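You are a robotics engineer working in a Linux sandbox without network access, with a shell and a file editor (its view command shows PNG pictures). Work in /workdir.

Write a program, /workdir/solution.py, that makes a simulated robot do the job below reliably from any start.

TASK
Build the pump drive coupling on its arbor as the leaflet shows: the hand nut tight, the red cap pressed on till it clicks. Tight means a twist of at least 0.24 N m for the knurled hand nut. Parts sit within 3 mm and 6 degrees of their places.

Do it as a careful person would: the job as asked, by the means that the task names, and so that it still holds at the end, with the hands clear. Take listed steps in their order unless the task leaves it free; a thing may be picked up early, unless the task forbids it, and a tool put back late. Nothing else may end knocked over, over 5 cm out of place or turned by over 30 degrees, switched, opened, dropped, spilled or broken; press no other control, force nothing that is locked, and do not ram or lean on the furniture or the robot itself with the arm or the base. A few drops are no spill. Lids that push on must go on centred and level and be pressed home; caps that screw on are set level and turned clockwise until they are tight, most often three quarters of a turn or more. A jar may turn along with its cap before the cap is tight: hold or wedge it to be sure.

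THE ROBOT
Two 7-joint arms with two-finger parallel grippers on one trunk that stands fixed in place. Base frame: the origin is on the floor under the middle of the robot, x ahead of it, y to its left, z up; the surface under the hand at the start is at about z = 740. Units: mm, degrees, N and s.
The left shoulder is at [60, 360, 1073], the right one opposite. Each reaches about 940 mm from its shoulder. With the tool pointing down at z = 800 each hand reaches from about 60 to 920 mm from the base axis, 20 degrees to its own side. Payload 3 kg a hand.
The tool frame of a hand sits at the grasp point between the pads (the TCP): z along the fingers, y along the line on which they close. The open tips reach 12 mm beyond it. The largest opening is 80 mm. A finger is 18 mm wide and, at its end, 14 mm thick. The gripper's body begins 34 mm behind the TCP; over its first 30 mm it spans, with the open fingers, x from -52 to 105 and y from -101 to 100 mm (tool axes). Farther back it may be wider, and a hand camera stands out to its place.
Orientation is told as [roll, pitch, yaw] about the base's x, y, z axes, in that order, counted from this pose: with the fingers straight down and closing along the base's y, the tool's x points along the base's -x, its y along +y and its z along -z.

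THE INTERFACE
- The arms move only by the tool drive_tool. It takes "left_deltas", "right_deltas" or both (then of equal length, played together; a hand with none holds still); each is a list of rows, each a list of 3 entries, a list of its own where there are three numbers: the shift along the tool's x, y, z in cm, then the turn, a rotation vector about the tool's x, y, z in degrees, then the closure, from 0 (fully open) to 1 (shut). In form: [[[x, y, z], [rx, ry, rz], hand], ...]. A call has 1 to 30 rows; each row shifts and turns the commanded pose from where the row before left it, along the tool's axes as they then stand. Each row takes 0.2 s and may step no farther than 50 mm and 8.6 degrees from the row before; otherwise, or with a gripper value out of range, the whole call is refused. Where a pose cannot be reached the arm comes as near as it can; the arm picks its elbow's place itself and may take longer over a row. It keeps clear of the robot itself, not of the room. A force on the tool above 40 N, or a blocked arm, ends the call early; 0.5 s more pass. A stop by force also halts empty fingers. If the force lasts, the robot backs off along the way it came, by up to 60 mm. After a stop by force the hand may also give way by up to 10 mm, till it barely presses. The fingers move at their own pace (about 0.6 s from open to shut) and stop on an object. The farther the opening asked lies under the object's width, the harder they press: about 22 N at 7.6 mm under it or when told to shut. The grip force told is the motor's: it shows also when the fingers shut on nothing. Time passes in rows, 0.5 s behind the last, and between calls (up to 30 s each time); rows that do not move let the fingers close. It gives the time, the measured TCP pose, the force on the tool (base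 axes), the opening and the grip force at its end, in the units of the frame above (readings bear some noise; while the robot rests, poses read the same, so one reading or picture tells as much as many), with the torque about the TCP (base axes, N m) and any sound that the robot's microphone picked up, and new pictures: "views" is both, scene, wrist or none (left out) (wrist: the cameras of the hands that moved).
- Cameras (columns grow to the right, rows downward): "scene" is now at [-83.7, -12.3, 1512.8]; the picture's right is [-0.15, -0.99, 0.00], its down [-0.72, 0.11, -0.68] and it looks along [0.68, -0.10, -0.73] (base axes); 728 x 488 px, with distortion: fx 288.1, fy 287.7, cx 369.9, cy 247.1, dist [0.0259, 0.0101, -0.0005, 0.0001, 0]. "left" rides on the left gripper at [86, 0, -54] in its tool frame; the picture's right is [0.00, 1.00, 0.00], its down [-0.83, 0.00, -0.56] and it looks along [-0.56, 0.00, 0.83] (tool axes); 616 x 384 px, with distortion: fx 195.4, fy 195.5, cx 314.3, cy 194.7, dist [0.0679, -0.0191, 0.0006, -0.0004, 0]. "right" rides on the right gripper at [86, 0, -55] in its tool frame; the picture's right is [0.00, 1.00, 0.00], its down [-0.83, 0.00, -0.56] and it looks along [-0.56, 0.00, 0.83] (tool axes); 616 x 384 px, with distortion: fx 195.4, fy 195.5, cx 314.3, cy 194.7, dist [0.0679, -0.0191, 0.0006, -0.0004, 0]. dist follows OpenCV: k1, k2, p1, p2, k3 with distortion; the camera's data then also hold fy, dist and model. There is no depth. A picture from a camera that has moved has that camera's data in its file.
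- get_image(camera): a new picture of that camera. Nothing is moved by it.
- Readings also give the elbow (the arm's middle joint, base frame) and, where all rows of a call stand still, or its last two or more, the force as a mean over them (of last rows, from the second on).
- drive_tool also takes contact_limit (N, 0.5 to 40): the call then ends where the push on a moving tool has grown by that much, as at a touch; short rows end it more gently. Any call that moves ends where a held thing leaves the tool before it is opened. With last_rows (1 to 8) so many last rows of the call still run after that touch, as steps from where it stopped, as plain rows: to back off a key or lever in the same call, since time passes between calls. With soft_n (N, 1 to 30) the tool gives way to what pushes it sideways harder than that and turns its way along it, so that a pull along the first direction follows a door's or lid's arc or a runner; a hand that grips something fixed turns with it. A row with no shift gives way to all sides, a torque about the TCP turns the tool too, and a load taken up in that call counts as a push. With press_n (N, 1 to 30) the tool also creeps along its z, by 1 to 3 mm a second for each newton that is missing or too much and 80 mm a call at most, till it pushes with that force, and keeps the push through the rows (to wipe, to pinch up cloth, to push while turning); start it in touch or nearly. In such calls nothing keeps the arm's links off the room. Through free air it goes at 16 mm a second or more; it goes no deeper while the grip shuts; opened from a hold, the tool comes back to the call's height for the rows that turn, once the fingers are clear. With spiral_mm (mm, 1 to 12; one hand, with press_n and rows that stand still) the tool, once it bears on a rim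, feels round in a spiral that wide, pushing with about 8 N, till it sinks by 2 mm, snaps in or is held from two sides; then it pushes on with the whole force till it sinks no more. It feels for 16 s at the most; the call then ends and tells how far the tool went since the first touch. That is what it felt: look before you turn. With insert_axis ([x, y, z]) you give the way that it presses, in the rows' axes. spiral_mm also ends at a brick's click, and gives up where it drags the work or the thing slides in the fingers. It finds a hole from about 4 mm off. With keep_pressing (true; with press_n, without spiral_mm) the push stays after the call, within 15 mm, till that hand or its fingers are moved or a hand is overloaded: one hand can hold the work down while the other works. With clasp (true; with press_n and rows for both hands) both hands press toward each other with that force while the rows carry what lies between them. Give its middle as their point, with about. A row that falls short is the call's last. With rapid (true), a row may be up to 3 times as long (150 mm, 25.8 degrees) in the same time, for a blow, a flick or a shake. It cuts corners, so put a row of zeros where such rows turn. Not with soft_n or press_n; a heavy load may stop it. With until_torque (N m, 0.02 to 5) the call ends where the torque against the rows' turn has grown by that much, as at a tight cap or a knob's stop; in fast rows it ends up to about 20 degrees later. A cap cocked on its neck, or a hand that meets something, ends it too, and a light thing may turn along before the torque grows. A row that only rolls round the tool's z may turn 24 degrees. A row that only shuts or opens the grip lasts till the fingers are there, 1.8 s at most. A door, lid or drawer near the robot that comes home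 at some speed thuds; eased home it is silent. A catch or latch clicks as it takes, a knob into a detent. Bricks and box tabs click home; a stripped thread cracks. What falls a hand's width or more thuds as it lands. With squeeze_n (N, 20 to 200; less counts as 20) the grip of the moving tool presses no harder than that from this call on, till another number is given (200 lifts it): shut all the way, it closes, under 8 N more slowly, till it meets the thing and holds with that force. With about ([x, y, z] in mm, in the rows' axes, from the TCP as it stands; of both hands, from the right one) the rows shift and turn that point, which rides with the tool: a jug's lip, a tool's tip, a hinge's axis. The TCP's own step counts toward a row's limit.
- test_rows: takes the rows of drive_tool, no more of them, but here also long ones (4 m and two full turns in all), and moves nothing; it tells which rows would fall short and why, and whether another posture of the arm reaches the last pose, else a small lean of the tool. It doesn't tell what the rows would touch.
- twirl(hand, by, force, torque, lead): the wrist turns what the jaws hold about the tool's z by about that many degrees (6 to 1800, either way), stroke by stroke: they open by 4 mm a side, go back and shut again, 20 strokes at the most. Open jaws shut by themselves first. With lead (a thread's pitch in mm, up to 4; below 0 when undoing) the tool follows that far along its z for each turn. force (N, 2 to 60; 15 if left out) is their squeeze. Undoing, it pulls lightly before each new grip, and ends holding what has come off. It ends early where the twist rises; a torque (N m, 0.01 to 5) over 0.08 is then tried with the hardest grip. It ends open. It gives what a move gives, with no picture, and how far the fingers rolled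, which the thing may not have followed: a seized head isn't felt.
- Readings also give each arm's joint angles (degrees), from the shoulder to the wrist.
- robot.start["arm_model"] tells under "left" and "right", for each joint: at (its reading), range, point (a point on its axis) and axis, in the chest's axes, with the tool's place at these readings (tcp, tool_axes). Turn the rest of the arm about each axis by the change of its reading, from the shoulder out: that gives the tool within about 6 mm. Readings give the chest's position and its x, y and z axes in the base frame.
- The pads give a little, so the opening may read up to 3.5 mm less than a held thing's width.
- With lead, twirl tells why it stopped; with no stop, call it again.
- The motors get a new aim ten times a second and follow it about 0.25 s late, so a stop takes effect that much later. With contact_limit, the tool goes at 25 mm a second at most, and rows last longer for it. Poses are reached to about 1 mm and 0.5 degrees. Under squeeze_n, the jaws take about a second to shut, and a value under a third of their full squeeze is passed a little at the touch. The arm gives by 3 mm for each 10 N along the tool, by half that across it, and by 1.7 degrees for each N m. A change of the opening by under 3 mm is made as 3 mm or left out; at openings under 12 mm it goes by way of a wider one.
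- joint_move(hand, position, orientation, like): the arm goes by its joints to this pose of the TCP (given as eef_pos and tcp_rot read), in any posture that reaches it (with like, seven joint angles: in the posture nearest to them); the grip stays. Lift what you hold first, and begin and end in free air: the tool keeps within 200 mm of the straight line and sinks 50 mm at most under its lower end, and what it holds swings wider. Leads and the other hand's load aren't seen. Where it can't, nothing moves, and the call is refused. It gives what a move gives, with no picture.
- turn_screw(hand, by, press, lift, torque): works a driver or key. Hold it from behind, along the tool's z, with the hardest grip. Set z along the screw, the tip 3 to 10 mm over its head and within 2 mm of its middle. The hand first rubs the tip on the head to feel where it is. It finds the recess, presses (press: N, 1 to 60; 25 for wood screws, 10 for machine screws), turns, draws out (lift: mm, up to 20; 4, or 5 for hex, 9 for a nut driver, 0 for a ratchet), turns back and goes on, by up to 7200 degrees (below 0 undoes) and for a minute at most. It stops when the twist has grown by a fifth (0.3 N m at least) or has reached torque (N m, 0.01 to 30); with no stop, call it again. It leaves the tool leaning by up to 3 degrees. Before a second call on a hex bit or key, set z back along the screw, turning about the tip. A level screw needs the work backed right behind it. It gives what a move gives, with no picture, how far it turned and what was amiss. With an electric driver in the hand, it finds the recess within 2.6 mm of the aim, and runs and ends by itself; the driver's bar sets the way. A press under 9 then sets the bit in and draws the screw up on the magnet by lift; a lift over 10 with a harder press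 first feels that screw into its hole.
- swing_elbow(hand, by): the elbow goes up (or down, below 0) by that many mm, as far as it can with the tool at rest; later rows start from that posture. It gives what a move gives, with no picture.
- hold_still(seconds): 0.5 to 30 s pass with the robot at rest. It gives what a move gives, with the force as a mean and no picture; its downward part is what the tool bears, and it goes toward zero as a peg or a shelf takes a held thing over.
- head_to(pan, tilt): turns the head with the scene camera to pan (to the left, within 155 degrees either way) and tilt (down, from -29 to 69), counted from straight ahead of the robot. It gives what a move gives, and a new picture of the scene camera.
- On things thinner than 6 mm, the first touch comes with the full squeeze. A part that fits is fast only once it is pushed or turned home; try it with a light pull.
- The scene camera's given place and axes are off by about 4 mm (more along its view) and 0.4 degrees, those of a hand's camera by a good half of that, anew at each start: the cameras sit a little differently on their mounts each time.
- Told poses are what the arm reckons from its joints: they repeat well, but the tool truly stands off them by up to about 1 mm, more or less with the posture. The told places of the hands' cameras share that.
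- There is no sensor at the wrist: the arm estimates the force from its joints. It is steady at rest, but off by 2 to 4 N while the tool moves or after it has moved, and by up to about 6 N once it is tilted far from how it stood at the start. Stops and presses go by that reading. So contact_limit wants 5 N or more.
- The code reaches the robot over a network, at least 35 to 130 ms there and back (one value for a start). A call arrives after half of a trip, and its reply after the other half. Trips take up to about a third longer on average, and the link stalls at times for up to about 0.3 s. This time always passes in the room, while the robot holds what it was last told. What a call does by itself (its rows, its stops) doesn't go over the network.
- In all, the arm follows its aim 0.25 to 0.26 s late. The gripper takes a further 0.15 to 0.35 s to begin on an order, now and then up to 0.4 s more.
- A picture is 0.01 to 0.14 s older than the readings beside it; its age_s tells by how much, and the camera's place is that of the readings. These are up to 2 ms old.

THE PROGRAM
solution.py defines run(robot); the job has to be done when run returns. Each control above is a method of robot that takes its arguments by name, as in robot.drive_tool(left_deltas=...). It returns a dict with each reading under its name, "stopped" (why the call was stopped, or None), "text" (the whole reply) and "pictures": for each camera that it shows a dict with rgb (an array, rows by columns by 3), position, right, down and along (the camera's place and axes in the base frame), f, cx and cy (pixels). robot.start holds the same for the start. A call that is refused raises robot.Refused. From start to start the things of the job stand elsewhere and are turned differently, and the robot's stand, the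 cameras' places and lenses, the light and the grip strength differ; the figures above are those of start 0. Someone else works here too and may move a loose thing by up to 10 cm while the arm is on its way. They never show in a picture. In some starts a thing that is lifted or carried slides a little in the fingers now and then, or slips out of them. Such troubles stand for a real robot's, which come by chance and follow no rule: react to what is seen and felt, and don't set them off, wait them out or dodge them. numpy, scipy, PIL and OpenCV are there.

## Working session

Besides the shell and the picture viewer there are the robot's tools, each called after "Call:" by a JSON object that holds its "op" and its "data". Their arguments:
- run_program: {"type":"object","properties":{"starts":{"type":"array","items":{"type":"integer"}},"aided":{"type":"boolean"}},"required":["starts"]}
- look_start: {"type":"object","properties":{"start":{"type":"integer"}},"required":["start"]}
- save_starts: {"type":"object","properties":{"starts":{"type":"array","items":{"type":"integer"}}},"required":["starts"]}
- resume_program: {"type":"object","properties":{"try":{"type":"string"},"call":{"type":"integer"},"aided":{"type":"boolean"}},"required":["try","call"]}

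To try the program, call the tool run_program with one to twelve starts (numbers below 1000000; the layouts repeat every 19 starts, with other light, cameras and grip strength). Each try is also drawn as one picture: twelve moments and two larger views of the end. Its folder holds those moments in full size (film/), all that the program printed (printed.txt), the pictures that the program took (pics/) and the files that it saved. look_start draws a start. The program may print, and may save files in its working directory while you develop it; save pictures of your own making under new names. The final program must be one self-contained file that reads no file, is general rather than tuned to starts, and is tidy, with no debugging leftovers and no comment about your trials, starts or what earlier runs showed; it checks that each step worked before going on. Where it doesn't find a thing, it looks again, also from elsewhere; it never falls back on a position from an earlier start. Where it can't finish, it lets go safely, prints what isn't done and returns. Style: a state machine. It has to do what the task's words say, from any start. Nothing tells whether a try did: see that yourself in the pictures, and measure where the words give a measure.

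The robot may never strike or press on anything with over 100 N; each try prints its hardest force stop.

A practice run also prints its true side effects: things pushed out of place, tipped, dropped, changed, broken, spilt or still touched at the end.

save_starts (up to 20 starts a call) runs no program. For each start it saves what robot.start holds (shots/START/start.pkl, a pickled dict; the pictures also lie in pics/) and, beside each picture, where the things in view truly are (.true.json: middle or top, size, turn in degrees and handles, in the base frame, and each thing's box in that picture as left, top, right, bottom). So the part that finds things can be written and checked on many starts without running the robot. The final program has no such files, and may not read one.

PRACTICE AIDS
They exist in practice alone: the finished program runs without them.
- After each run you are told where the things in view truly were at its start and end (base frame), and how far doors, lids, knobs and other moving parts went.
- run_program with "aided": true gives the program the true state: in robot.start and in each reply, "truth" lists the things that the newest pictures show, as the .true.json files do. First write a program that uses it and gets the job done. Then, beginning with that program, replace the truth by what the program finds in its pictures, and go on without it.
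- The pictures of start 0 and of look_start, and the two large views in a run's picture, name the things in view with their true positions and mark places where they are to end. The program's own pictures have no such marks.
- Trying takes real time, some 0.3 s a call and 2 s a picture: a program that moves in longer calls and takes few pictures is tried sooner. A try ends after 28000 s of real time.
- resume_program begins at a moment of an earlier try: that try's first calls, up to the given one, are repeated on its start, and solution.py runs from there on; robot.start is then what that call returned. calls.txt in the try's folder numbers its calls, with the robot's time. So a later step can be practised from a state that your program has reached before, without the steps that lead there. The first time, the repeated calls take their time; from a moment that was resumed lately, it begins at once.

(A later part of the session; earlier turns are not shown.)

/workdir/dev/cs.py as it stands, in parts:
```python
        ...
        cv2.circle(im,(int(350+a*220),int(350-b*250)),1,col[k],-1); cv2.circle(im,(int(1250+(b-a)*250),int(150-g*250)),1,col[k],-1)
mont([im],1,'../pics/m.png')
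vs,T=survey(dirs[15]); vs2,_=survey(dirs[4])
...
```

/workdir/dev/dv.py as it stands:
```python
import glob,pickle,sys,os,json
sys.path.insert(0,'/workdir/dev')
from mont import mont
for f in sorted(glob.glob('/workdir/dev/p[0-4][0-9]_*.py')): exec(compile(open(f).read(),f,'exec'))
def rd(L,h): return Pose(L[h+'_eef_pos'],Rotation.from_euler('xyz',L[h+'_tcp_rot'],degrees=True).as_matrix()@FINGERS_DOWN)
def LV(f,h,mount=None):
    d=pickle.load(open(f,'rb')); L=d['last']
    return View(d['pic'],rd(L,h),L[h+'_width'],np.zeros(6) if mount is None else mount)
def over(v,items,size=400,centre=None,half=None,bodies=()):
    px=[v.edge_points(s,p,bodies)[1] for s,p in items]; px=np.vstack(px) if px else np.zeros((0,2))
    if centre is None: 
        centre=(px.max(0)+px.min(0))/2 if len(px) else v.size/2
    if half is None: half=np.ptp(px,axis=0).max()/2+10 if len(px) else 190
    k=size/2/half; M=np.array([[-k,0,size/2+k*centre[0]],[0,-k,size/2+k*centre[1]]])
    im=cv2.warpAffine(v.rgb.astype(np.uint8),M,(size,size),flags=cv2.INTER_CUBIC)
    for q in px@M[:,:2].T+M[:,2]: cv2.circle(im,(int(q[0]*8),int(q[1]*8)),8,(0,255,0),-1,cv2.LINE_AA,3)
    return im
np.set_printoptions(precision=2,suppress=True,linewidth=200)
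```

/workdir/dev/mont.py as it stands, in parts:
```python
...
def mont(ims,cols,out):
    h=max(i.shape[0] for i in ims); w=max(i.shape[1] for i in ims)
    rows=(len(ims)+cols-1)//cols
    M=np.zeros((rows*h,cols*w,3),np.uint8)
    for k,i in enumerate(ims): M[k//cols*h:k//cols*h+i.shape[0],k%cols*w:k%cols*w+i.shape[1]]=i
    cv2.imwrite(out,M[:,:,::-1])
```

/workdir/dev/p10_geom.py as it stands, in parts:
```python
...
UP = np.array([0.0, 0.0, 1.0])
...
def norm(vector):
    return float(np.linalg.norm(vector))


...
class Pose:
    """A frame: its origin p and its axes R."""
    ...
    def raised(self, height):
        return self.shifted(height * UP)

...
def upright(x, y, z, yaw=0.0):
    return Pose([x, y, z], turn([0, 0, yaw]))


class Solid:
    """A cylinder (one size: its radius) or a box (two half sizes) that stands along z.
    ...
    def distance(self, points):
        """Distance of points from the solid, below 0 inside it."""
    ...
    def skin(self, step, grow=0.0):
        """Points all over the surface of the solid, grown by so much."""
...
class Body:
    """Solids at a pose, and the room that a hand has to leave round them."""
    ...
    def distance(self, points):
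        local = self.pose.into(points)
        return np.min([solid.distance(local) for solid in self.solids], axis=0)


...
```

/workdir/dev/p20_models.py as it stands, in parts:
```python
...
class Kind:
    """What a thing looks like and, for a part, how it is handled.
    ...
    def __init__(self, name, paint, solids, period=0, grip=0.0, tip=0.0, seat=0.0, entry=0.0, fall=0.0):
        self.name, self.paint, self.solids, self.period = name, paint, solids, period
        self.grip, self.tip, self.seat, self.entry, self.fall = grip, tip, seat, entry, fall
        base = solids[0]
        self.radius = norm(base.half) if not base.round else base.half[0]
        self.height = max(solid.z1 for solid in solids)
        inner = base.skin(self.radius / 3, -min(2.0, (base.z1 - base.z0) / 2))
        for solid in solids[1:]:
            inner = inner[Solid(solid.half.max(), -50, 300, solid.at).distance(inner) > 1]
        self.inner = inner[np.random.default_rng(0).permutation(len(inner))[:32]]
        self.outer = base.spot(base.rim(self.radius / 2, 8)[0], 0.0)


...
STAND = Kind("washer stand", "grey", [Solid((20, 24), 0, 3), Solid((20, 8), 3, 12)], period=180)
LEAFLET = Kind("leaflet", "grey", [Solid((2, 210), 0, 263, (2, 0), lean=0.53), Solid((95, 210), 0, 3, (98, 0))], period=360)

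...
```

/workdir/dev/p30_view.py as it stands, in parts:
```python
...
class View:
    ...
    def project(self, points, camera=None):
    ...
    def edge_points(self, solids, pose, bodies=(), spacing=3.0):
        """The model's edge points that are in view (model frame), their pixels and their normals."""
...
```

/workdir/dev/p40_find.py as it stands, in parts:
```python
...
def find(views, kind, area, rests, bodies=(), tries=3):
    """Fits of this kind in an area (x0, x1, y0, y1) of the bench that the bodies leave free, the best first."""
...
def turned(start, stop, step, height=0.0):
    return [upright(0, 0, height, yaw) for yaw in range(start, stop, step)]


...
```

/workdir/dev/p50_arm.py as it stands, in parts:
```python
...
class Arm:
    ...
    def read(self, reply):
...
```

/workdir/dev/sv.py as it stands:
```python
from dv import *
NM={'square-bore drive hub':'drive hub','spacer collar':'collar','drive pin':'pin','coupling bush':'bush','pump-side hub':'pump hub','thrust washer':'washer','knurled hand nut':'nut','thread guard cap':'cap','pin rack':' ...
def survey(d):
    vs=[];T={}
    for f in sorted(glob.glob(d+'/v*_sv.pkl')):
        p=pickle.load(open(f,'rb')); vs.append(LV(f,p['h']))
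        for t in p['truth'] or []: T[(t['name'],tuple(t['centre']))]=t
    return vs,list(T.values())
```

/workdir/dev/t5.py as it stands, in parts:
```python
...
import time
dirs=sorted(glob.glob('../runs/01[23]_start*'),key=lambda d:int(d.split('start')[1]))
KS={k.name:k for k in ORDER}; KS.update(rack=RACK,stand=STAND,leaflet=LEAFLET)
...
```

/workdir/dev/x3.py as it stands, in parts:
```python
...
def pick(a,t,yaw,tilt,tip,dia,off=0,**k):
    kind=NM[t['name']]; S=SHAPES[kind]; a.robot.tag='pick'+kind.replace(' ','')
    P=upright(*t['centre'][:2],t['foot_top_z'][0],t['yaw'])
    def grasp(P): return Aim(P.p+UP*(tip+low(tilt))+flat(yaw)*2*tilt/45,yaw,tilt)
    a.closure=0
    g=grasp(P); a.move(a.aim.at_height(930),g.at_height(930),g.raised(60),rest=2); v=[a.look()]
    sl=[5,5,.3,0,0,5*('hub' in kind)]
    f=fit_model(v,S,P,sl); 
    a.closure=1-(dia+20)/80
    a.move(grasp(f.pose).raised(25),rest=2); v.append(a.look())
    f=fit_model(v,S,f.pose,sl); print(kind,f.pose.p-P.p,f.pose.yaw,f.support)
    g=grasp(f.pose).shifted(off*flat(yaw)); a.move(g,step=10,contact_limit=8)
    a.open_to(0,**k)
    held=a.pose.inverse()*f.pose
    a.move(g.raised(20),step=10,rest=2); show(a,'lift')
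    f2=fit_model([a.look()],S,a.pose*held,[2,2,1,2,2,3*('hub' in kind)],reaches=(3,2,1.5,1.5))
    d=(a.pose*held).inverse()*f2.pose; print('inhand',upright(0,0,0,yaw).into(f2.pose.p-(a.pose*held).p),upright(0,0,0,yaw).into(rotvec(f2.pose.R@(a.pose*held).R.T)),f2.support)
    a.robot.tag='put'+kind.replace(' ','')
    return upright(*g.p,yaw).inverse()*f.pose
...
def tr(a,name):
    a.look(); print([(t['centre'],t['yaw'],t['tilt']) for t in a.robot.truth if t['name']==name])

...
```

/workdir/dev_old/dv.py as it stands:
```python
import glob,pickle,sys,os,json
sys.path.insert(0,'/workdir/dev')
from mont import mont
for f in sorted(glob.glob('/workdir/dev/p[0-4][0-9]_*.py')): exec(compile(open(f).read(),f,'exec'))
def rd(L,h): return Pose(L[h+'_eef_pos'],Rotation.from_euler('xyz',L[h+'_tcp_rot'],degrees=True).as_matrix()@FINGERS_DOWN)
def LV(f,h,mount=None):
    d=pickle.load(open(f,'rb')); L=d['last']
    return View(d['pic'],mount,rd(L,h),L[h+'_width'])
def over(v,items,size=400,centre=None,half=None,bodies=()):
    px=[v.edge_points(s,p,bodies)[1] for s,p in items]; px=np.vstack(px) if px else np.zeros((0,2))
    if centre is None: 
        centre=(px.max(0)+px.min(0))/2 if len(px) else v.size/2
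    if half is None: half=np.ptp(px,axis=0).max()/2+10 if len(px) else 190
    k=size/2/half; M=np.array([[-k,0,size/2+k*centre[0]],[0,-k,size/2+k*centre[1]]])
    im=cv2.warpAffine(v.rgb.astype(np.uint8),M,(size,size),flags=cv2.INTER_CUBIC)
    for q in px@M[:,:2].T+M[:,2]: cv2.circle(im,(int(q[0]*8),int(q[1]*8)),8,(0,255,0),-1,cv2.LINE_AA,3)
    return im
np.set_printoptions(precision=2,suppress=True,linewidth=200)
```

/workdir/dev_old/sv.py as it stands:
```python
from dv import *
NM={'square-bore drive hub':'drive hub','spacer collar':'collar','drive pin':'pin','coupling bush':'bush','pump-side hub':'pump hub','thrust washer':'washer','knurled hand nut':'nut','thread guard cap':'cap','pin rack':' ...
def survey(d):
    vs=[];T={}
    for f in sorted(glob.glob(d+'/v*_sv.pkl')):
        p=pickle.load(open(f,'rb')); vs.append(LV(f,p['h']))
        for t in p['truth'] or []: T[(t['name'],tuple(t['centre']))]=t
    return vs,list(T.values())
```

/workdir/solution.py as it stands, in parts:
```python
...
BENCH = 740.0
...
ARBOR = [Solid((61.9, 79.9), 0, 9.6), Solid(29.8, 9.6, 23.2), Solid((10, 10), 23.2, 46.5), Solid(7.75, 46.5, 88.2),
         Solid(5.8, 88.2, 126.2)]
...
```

View /workdir/pics/m.png

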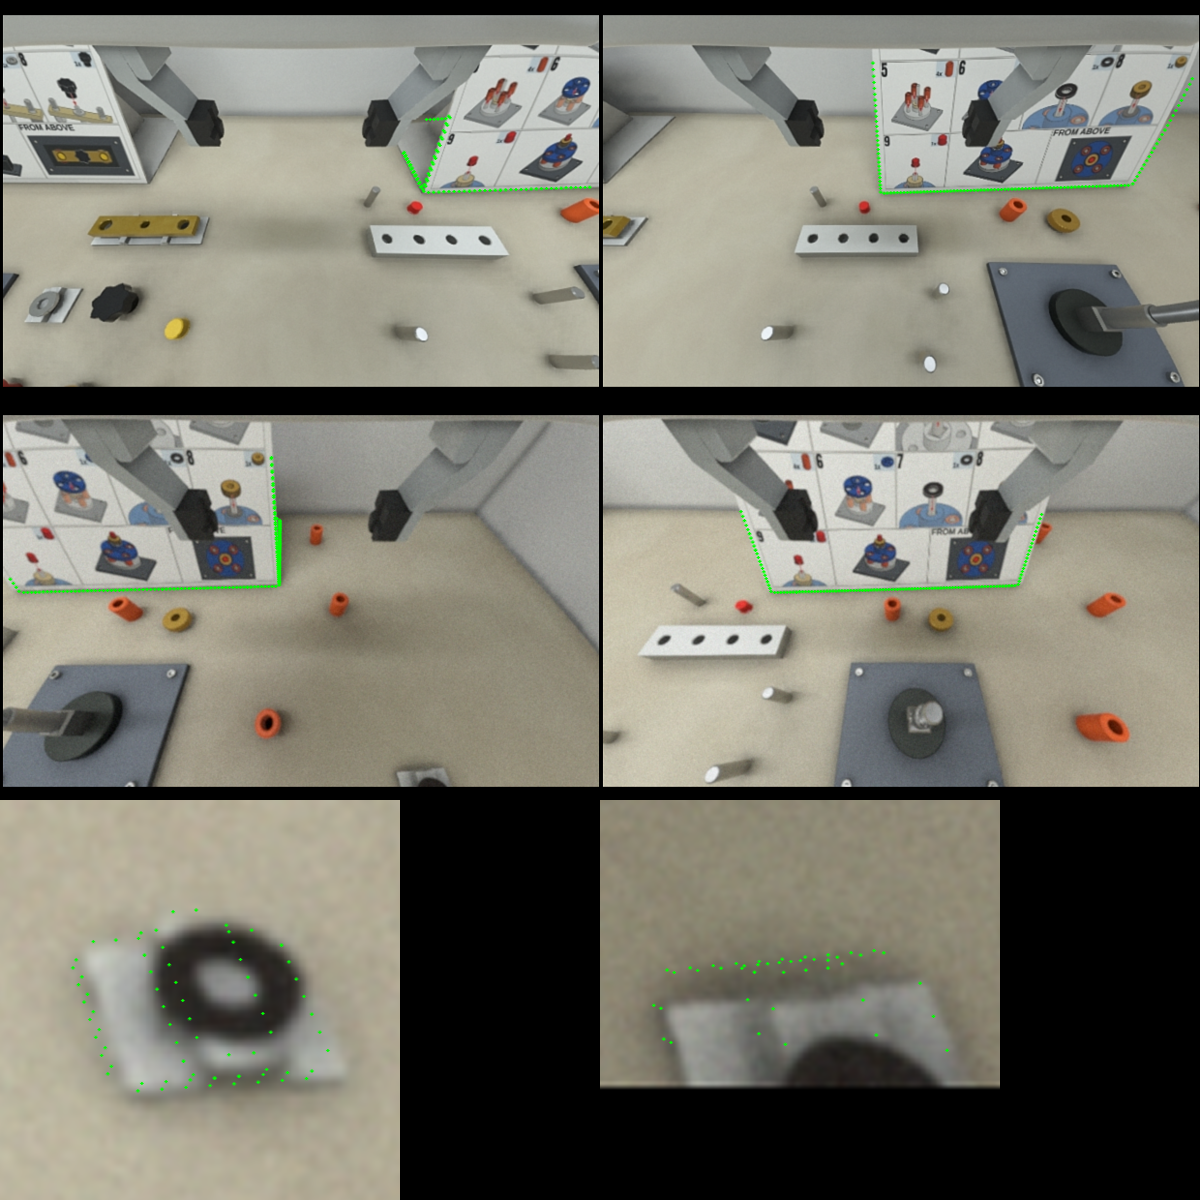

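```bash
cd /workdir/dev && python3 - <<'E'
s=open('p20_models.py').read()
s=s.replace('''        inner = base.skin(self.radius / 3, -min(2.0, (base.z1 - base.z0) / 2))
        for solid in solids[1:]:
            inner = inner[Solid(solid.half.max(), -50, 300, solid.at).distance(inner) > 1]
''','''        inner = base.skin(min(self.radius / 3, 30), -min(2.0, (base.z1 - base.z0) / 2))
        inner = inner[inner[:, 2] < 45]
        for solid in solids[1:]:
            if solid.hole or solid.z0 >= base.z1:
                inner = inner[solid.distance(inner * [1, 1, 0] + solid.z1 * UP) > 1]
''')
s=s.replace('''LEAFLET = Kind("leaflet", "grey", [Solid((2, 210), 0, 263, (2, 0), lean=0.53), Solid((95, 210), 0, 3, (98, 0))], period=360)''',
'''LEAFLET = Kind("leaflet", "grey", [Solid((2, 210), 0, 263, (2, 0), lean=0.53), Solid((95, 210), 0, 3, (98, 0)),
                                   Solid((2, 210), 0, 263, (191, 0), lean=-0.18)], period=360)''')
open('p20_models.py','w').write(s)
E
python3 t6.py 0 10 > /tmp/a.txt 2>&1 & python3 t6.py 10 19 > /tmp/b.txt 2>&1; wait; cat /tmp/a.txt /tmp/b.txt
```

```text
19 arbor 0.57 [ 2. -1.] | leaf 0.54 [5. 3.] 0.1 | walls [(0, 400), (-90, 630)] | rack 0.43+3 0.18- y0 | drive hub 0.74+2 0.09- y0 | pump hub 0.79+2 y1 | bush 0.94+2 0.87+1 0.87+3 0.86+1 | cap 0.90+2 | nut 0.77+2 0.52- | collar 0.91+1 0.49- | washer 0.91+2 0.00- 0.00- | stand 0.32+8 y-86 | pin 0.84+2 0.80+2 0.75+1 0.72+1 0.38- 0.38- 0.36- 0.33- 0.06- 0.03- 11.0
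20 arbor 0.52 [-1. -3.] | leaf 0.46 [ 6. 12.] 0.3 | walls [(0, 420), (-90, 630)] | rack 0.47+2 0.13- y0 | drive hub 0.74+0 y-0 | pump hub 0.78+1 y-0 | bush 0.87+0 0.84+2 0.81+3 0.78+0 | cap 0.73+1 | nut 0.83+2 0.72- | collar 0.89+1 0.48- | washer 0.81+1 0.00- | stand 0.47+1 y-4 | pin 0.93+3 0.72+3 0.56+0 0.52+2 0.26- 0.24- 0.12- 0.05- 0.04- 0.03- 10.7
21 arbor 0.41 [2. 0.] | leaf 0.50 [5. 3.] 0.0 | walls [(0, 415), (-90, 620)] | rack 0.47+2 y-0 | drive hub 0.75+2 0.07- y-1 | pump hub 0.59+2 y-0 | bush 0.78+1 0.78+2 0.73+3 0.65+1 | cap 0.83+3 | nut 0.80+2 0.67- | collar 0.88+2 0.56- | washer 0.84+3 0.00- | stand 0.33+5 y89 | pin 0.88+2 0.86+2 0.86+1 0.85+2 0.27- 0.25- 0.23- 0.19- 0.16- 0.04- 10.8
22 arbor 0.61 [-2. -1.] | leaf 0.60 [3. 4.] -0.2 | walls [(0, 420), (-90, 620)] | rack 0.32+9 0.15- y0 | drive hub 0.67+3 0.08- y-0 | pump hub 0.65+2 y0 | bush 0.86+3 0.80+2 0.79+2 0.76+3 | cap 0.80+2 | nut 0.80+2 0.61- | collar 0.92+2 0.60- | washer 0.83+3 0.00- | stand 0.33+3 y-0 | pin 0.91+1 0.56+2 0.53+2 0.51+8 0.43- 0.42- 0.42- 0.41- 0.39- 0.20- 10.6
23 arbor 0.75 [-1.  0.] | leaf 0.38 [ 4. 11.] 0.2 | walls [(0, 410), (-90, 625)] | rack 0.51+1 0.18- y-0 | drive hub 0.85+1 0.13- y-0 | pump hub 0.85+1 y-0 | bush 0.91+1 0.88+2 0.85+1 0.84+2 | cap 0.89+1 | nut 0.83+1 0.64- | collar 0.93+1 0.55- | washer 0.78+2 0.13- 0.00- | stand 0.33+6 y-88 | pin 0.92+1 0.90+0 0.90+0 0.75+0 0.35- 0.19- 0.17- 0.03- 0.01- 10.9
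24 arbor 0.75 [ 0. -2.] | leaf 0.81 [ 4. -1.] -0.6 | walls [(0, 410), (-90, 625)] | rack 0.38+6 0.08- y0 | drive hub 0.82+1 0.16- 0.11- y-0 | pump hub 0.82+1 y0 | bush 0.92+1 0.92+2 0.87+0 0.85+1 | cap 0.95+1 | nut 0.86+1 0.64- | collar 0.98+2 0.61- | washer 0.90+1 0.00- 0.00- | stand 0.31+3 y-89 | pin 0.89+1 0.89+2 0.76+1 0.65+4 0.33- 0.30- 0.24- 0.22- 0.19- 0.14- 10.6
25 arbor 0.75 [-0. -3.] | leaf 0.59 [4. 2.] -0.1 | walls [(0, 415), (-90, 625)] | rack 0.63+2 y0 | drive hub 0.72+2 0.14- y0 | pump hub 0.82+3 y-0 | bush 0.92+1 0.90+2 0.88+3 0.86+4 | cap 0.96+2 | nut 0.87+3 0.69- | collar 0.92+1 0.69- | washer 0.85+3 0.00- 0.00- | stand 0.34+8 y-17 | pin 0.93+3 0.92+3 0.79+1 0.59+2 0.37- 0.26- 0.18- 0.16- 0.09- 0.05- 10.1
26 arbor 0.70 [-1. -0.] | leaf 0.57 [3. 3.] 0.1 | walls [(0, 410), (-90, 625)] | rack 0.50+0 0.06- y0 | drive hub 0.79+1 0.09- y-0 | pump hub 0.83+2 y0 | bush 0.88+1 0.86+1 0.86+1 0.84+2 | cap 0.93+2 | nut 0.76+2 0.64- | collar 0.92+1 0.50- | washer 0.92+2 0.02- | stand 0.49+2 y-2 | pin 0.94+1 0.92+2 0.78+1 0.77+2 0.44- 0.32- 0.27- 0.23- 0.20- 0.12- 10.1
27 arbor 0.70 [-1. -1.] | leaf 0.49 [4. 7.] 0.5 | walls [(0, 415), (-90, 625)] | rack 0.38+5 0.06- y0 | drive hub 0.72+0 0.08- y1 | pump hub 0.79+2 y0 | bush 0.86+0 0.85+2 0.84+1 0.83+0 | cap 0.93+1 | nut 0.76+1 0.48- | collar 0.91+2 0.63- | washer 0.87+2 0.00- 0.00- | stand 0.39+3 y-1 | pin 0.86+3 0.85+1 0.54+0 0.42- 0.41- 0.40- 0.40- 0.37- 0.37+10 0.03- 10.5
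28 arbor 0.65 [-0. -1.] | leaf 0.47 [ 4. 10.] 0.3 | walls [(0, 415), (-90, 630)] | rack 0.32+7 y-1 | drive hub 0.30+4 0.10- y-14 | pump hub 0.79+1 y0 | bush 0.82+1 0.82+2 0.78+3 0.76+0 | cap 0.86+7 | nut 0.84+0 0.59- | collar 0.93+0 0.67- | washer 0.80+2 0.24- 0.00- | stand 0.45+1 y-1 | pin 0.77+0 0.73+1 0.70+0 0.65+1 0.36- 0.33- 0.07- 0.06- 0.05- 0.05- 10.3
29 arbor 0.45 [-2. -2.] | leaf 0.62 [ 4. -1.] -0.2 | walls [(0, 420), (-90, 625)] | rack 0.58+2 0.14- y-0 | drive hub 0.70+2 0.06- y0 | pump hub 0.80+2 y1 | bush 0.91+3 0.89+2 0.85+2 0.84+2 | cap 0.96+3 | nut 0.76- 0.64+2 | collar 0.91+2 0.51- | washer 0.80+3 0.00- 0.00- | stand 0.29+2 y90 | pin 0.90+1 0.88+1 0.83+5 0.58+2 0.24- 0.22- 0.16- 0.12- 0.10- 0.05- 11.0
30 arbor 0.62 [ 0. -0.] | leaf 0.56 [ 5. -2.] 0.3 | walls [(0, 415), (-90, 625)] | rack 0.50+2 y0 | drive hub 0.70+1 0.11- y-1 | pump hub 0.80+0 y-0 | bush 0.93+0 0.89+0 0.86+0 0.86+0 | cap 0.87+0 | nut 0.81+0 0.62- | collar 0.93+2 0.63- | washer 0.93+1 0.00- 0.00- | stand 0.30+4 y-2 | pin 0.89+0 0.81+2 0.80+2 0.74+0 0.40- 0.33- 0.27- 0.26- 0.26- 0.25- 10.4
31 arbor 0.72 [-3. -0.] | leaf 0.57 [2. 5.] -0.8 | walls [(0, 410), (-90, 625)] | rack 0.36+5 0.10- y-0 | drive hub 0.79+1 0.07- y0 | pump hub 0.82+4 y-0 | bush 0.86+2 0.86+5 0.82+4 0.80+7 | cap 0.83+0 | nut 0.89+3 0.58- | collar 0.93+2 0.71- | washer 0.90+5 0.52- 0.00- | stand 0.37+7 y0 | pin 0.92+1 0.86+0 0.49+3 0.49- 0.45- 0.40- 0.35- 0.35- 0.34- 0.21- 10.8
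32 arbor 0.55 [ 3. -2.] | leaf 0.40 [ 4. 12.] 0.3 | walls [(0, 405), (-90, 630)] | rack 0.31+10 0.19- y0 | drive hub 0.61+1 0.08- y-0 | pump hub 0.67+3 y0 | bush 0.88+7 0.84+4 0.82+7 0.78+5 | cap 0.85+1 | nut 0.82+0 0.44- | collar 0.55- 0.55+2 | washer 0.88+4 0.00- 0.00- | stand 0.35+2 y89 | pin 0.68+2 0.68+0 0.63+3 0.60+0 0.31- 0.29- 0.24- 0.23- 0.19- 0.16- 10.2
33 arbor 0.69 [-3. -1.] | leaf 0.66 [1. 3.] -0.1 | walls [(0, 415), (-90, 630)] | rack 0.66+4 y-0 | drive hub 0.80+4 0.05- y-0 | pump hub 0.81+6 y-1 | bush 0.89+4 0.87+4 0.85+4 0.83+5 | cap 0.86+4 | nut 0.82+4 0.52- | collar 0.71+5 0.58- | washer 0.80+5 0.00- 0.00- | stand 0.42+5 y5 | pin 0.88+5 0.84+3 0.74+4 0.69+4 0.27- 0.23- 0.14- 0.06- 0.03- 0.02- 11.0
34 arbor 0.56 [-2. -1.] | leaf 0.59 [2. 1.] 0.8 | walls [(0, 410), (-90, 630)] | rack 0.31+6 y-0 | drive hub 0.65+2 0.08- y-0 | pump hub 0.79+3 y0 | bush 0.80+1 0.79+3 0.76+3 0.61+2 | cap 0.91+2 | nut 0.66+1 0.51- | collar 0.82+1 0.58- | washer 0.82+4 0.00- 0.00- | stand 0.38+1 y87 | pin 0.80+1 0.67+1 0.64+2 0.45- 0.42- 0.40- 0.40- 0.37- 0.36- 0.05- 10.3
35 arbor 0.69 [0. 0.] | leaf 0.40 [ 5. 10.] 0.2 | walls [(0, 415), (-90, 625)] | rack 0.46+5 0.17- y0 | drive hub 0.77+1 0.10- y1 | pump hub 0.79+1 y0 | bush 0.79+0 0.73+1 0.73+0 0.72+1 | cap 0.83+0 | nut 0.87+1 0.68- | collar 0.93+1 0.57- | washer 0.81+2 0.00- 0.00- | stand 0.42+1 y-0 | pin 0.88+1 0.86+1 0.64+1 0.42+6 0.26- 0.21- 0.20- 0.18- 0.12- 10.1
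36 arbor 0.62 [ 1. -1.] | leaf 0.47 [7. 9.] -0.7 | walls [(0, 415), (-90, 625)] | rack 0.67+2 0.07- y0 | drive hub 0.65+1 0.15- y0 | pump hub 0.80+2 y-0 | bush 0.86+2 0.81+2 0.79+2 0.76+1 | cap 0.94+2 | nut 0.84+2 0.69- | collar 0.84+3 0.68- | washer 0.76+2 0.45- 0.24- | stand 0.39+3 y-5 | pin 0.92+3 0.86+3 0.79+2 0.74+2 0.32- 0.15- 0.14- 0.05- 0.04- 0.02- 10.0
37 arbor 0.69 [-1. -1.] | leaf 0.48 [ 6. 11.] 0.6 | walls [(0, 405), (-90, 630)] | rack 0.35+8 y0 | drive hub 0.43+5 0.14- y-1 | pump hub 0.82+1 y0 | bush 0.88+3 0.86+0 0.86+1 0.81+0 | cap 0.86+4 | nut 0.85+0 0.62- | collar 0.98+3 0.49- | washer 0.79+2 0.48- 0.00- | stand 0.43+1 y0 | pin 0.92+1 0.84+3 0.76+1 0.56- 0.50- 0.50- 0.48- 0.31- 0.28- 0.24- 10.3
```

```bash
cd /workdir/dev && cat > t7.py <<'E'
from sv import *
dirs={int(d.split('start')[1]):d for d in glob.glob('../runs/01[23]_start*')}
KS={k.name:k for k in ORDER}; KS.update(rack=RACK,stand=STAND)
rows=[]
for s in map(int,sys.argv[1:]):
    vs,T=survey(dirs[s]); tr=lambda n:[t for t in T if NM.get(t['name'])==n]
    A=np.array(tr('rack')[0]['centre'])-[90,255,10]
    L=tr('leaflet')[0]; LP=upright(*L['centre'][:2],BENCH,L['yaw']+90)*Pose([-96.5,0,0])
    bodies=[Body(ARBOR.solids,Pose(A)),Body(LEAFLET.solids,LP)]+[Body(KS[n].solids,upright(*t['centre'][:2],t['foot_top_z'][0],t['yaw']+90)) for t in T for n in [NM.get(t['name'])] if n in KS and n!='pin']
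    P=np.array([t['centre'][:2] for t in tr('pin')])
    r=find(vs,PIN,(300,1000,A[1]-520,A[1]+520),turned(0,1,1),bodies,10)
    items=[(f.pose,f'F{f.support:.2f}') for f in r if np.linalg.norm(P-f.pose.p[:2],axis=1).min()>8][:2]
    items+=[(upright(*p,BENCH),'M') for p in P if not any(norm(p-f.pose.p[:2])<8 and f.support>.55 for f in r)]
    for pose,tag in items:
        c=[len(v.edge_points(PIN.solids,pose,bodies)[0]) for v in vs]
        print(s,tag,(pose.p-A).round(),c)
        ims=[over(vs[k],[(PIN.solids,pose)],160,vs[k].project(pose.raised(22).p),32,bodies) for k in np.argsort(c)[::-1][:4]]
        im=np.hstack(ims); cv2.putText(im,f'{s} {tag}',(2,14),0,.5,(255,255,0)); rows.append(im)
mont(rows,2,'../pics/m.png')
E
python3 t7.py 27 31 34 37
```

```text
27 F0.45 [ 228. -267.   -0.] [0, 0, 0, 0, 21, 27, 0, 0]
27 F0.45 [ 216. -268.   -0.] [0, 0, 0, 0, 23, 29, 1, 0]
27 M [ 39. 174.   0.] [25, 28, 38, 27, 23, 0, 28, 1]
27 M [ -7. 157.   0.] [25, 29, 14, 29, 22, 0, 29, 21]
31 F0.49 [ 221. -272.   -0.] [7, 0, 7, 0, 20, 29, 12, 0]
31 F0.43 [ 234. -270.   -0.] [0, 0, 0, 0, 19, 25, 3, 0]
31 M [ 28. 335.   0.] [27, 38, 29, 25, 0, 0, 0, 23]
31 M [ 34. -88.   0.] [16, 0, 23, 2, 25, 29, 38, 27]
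34 F0.43 [ 240. -196.   -0.] [0, 0, 0, 0, 23, 27, 0, 0]
34 F0.38 [ 317. -191.   -0.] [0, 0, 0, 0, 15, 24, 0, 0]
34 M [-36. 173.   0.] [25, 15, 38, 29, 22, 0, 37, 27]
37 F0.44 [ 209. -282.   -0.] [0, 0, 0, 0, 13, 15, 0, 0]
37 F0.42 [ 221. -281.   -0.] [0, 0, 0, 0, 13, 15, 0, 0]
37 M [-53. -89.   0.] [17, 0, 24, 23, 25, 29, 37, 29]
```

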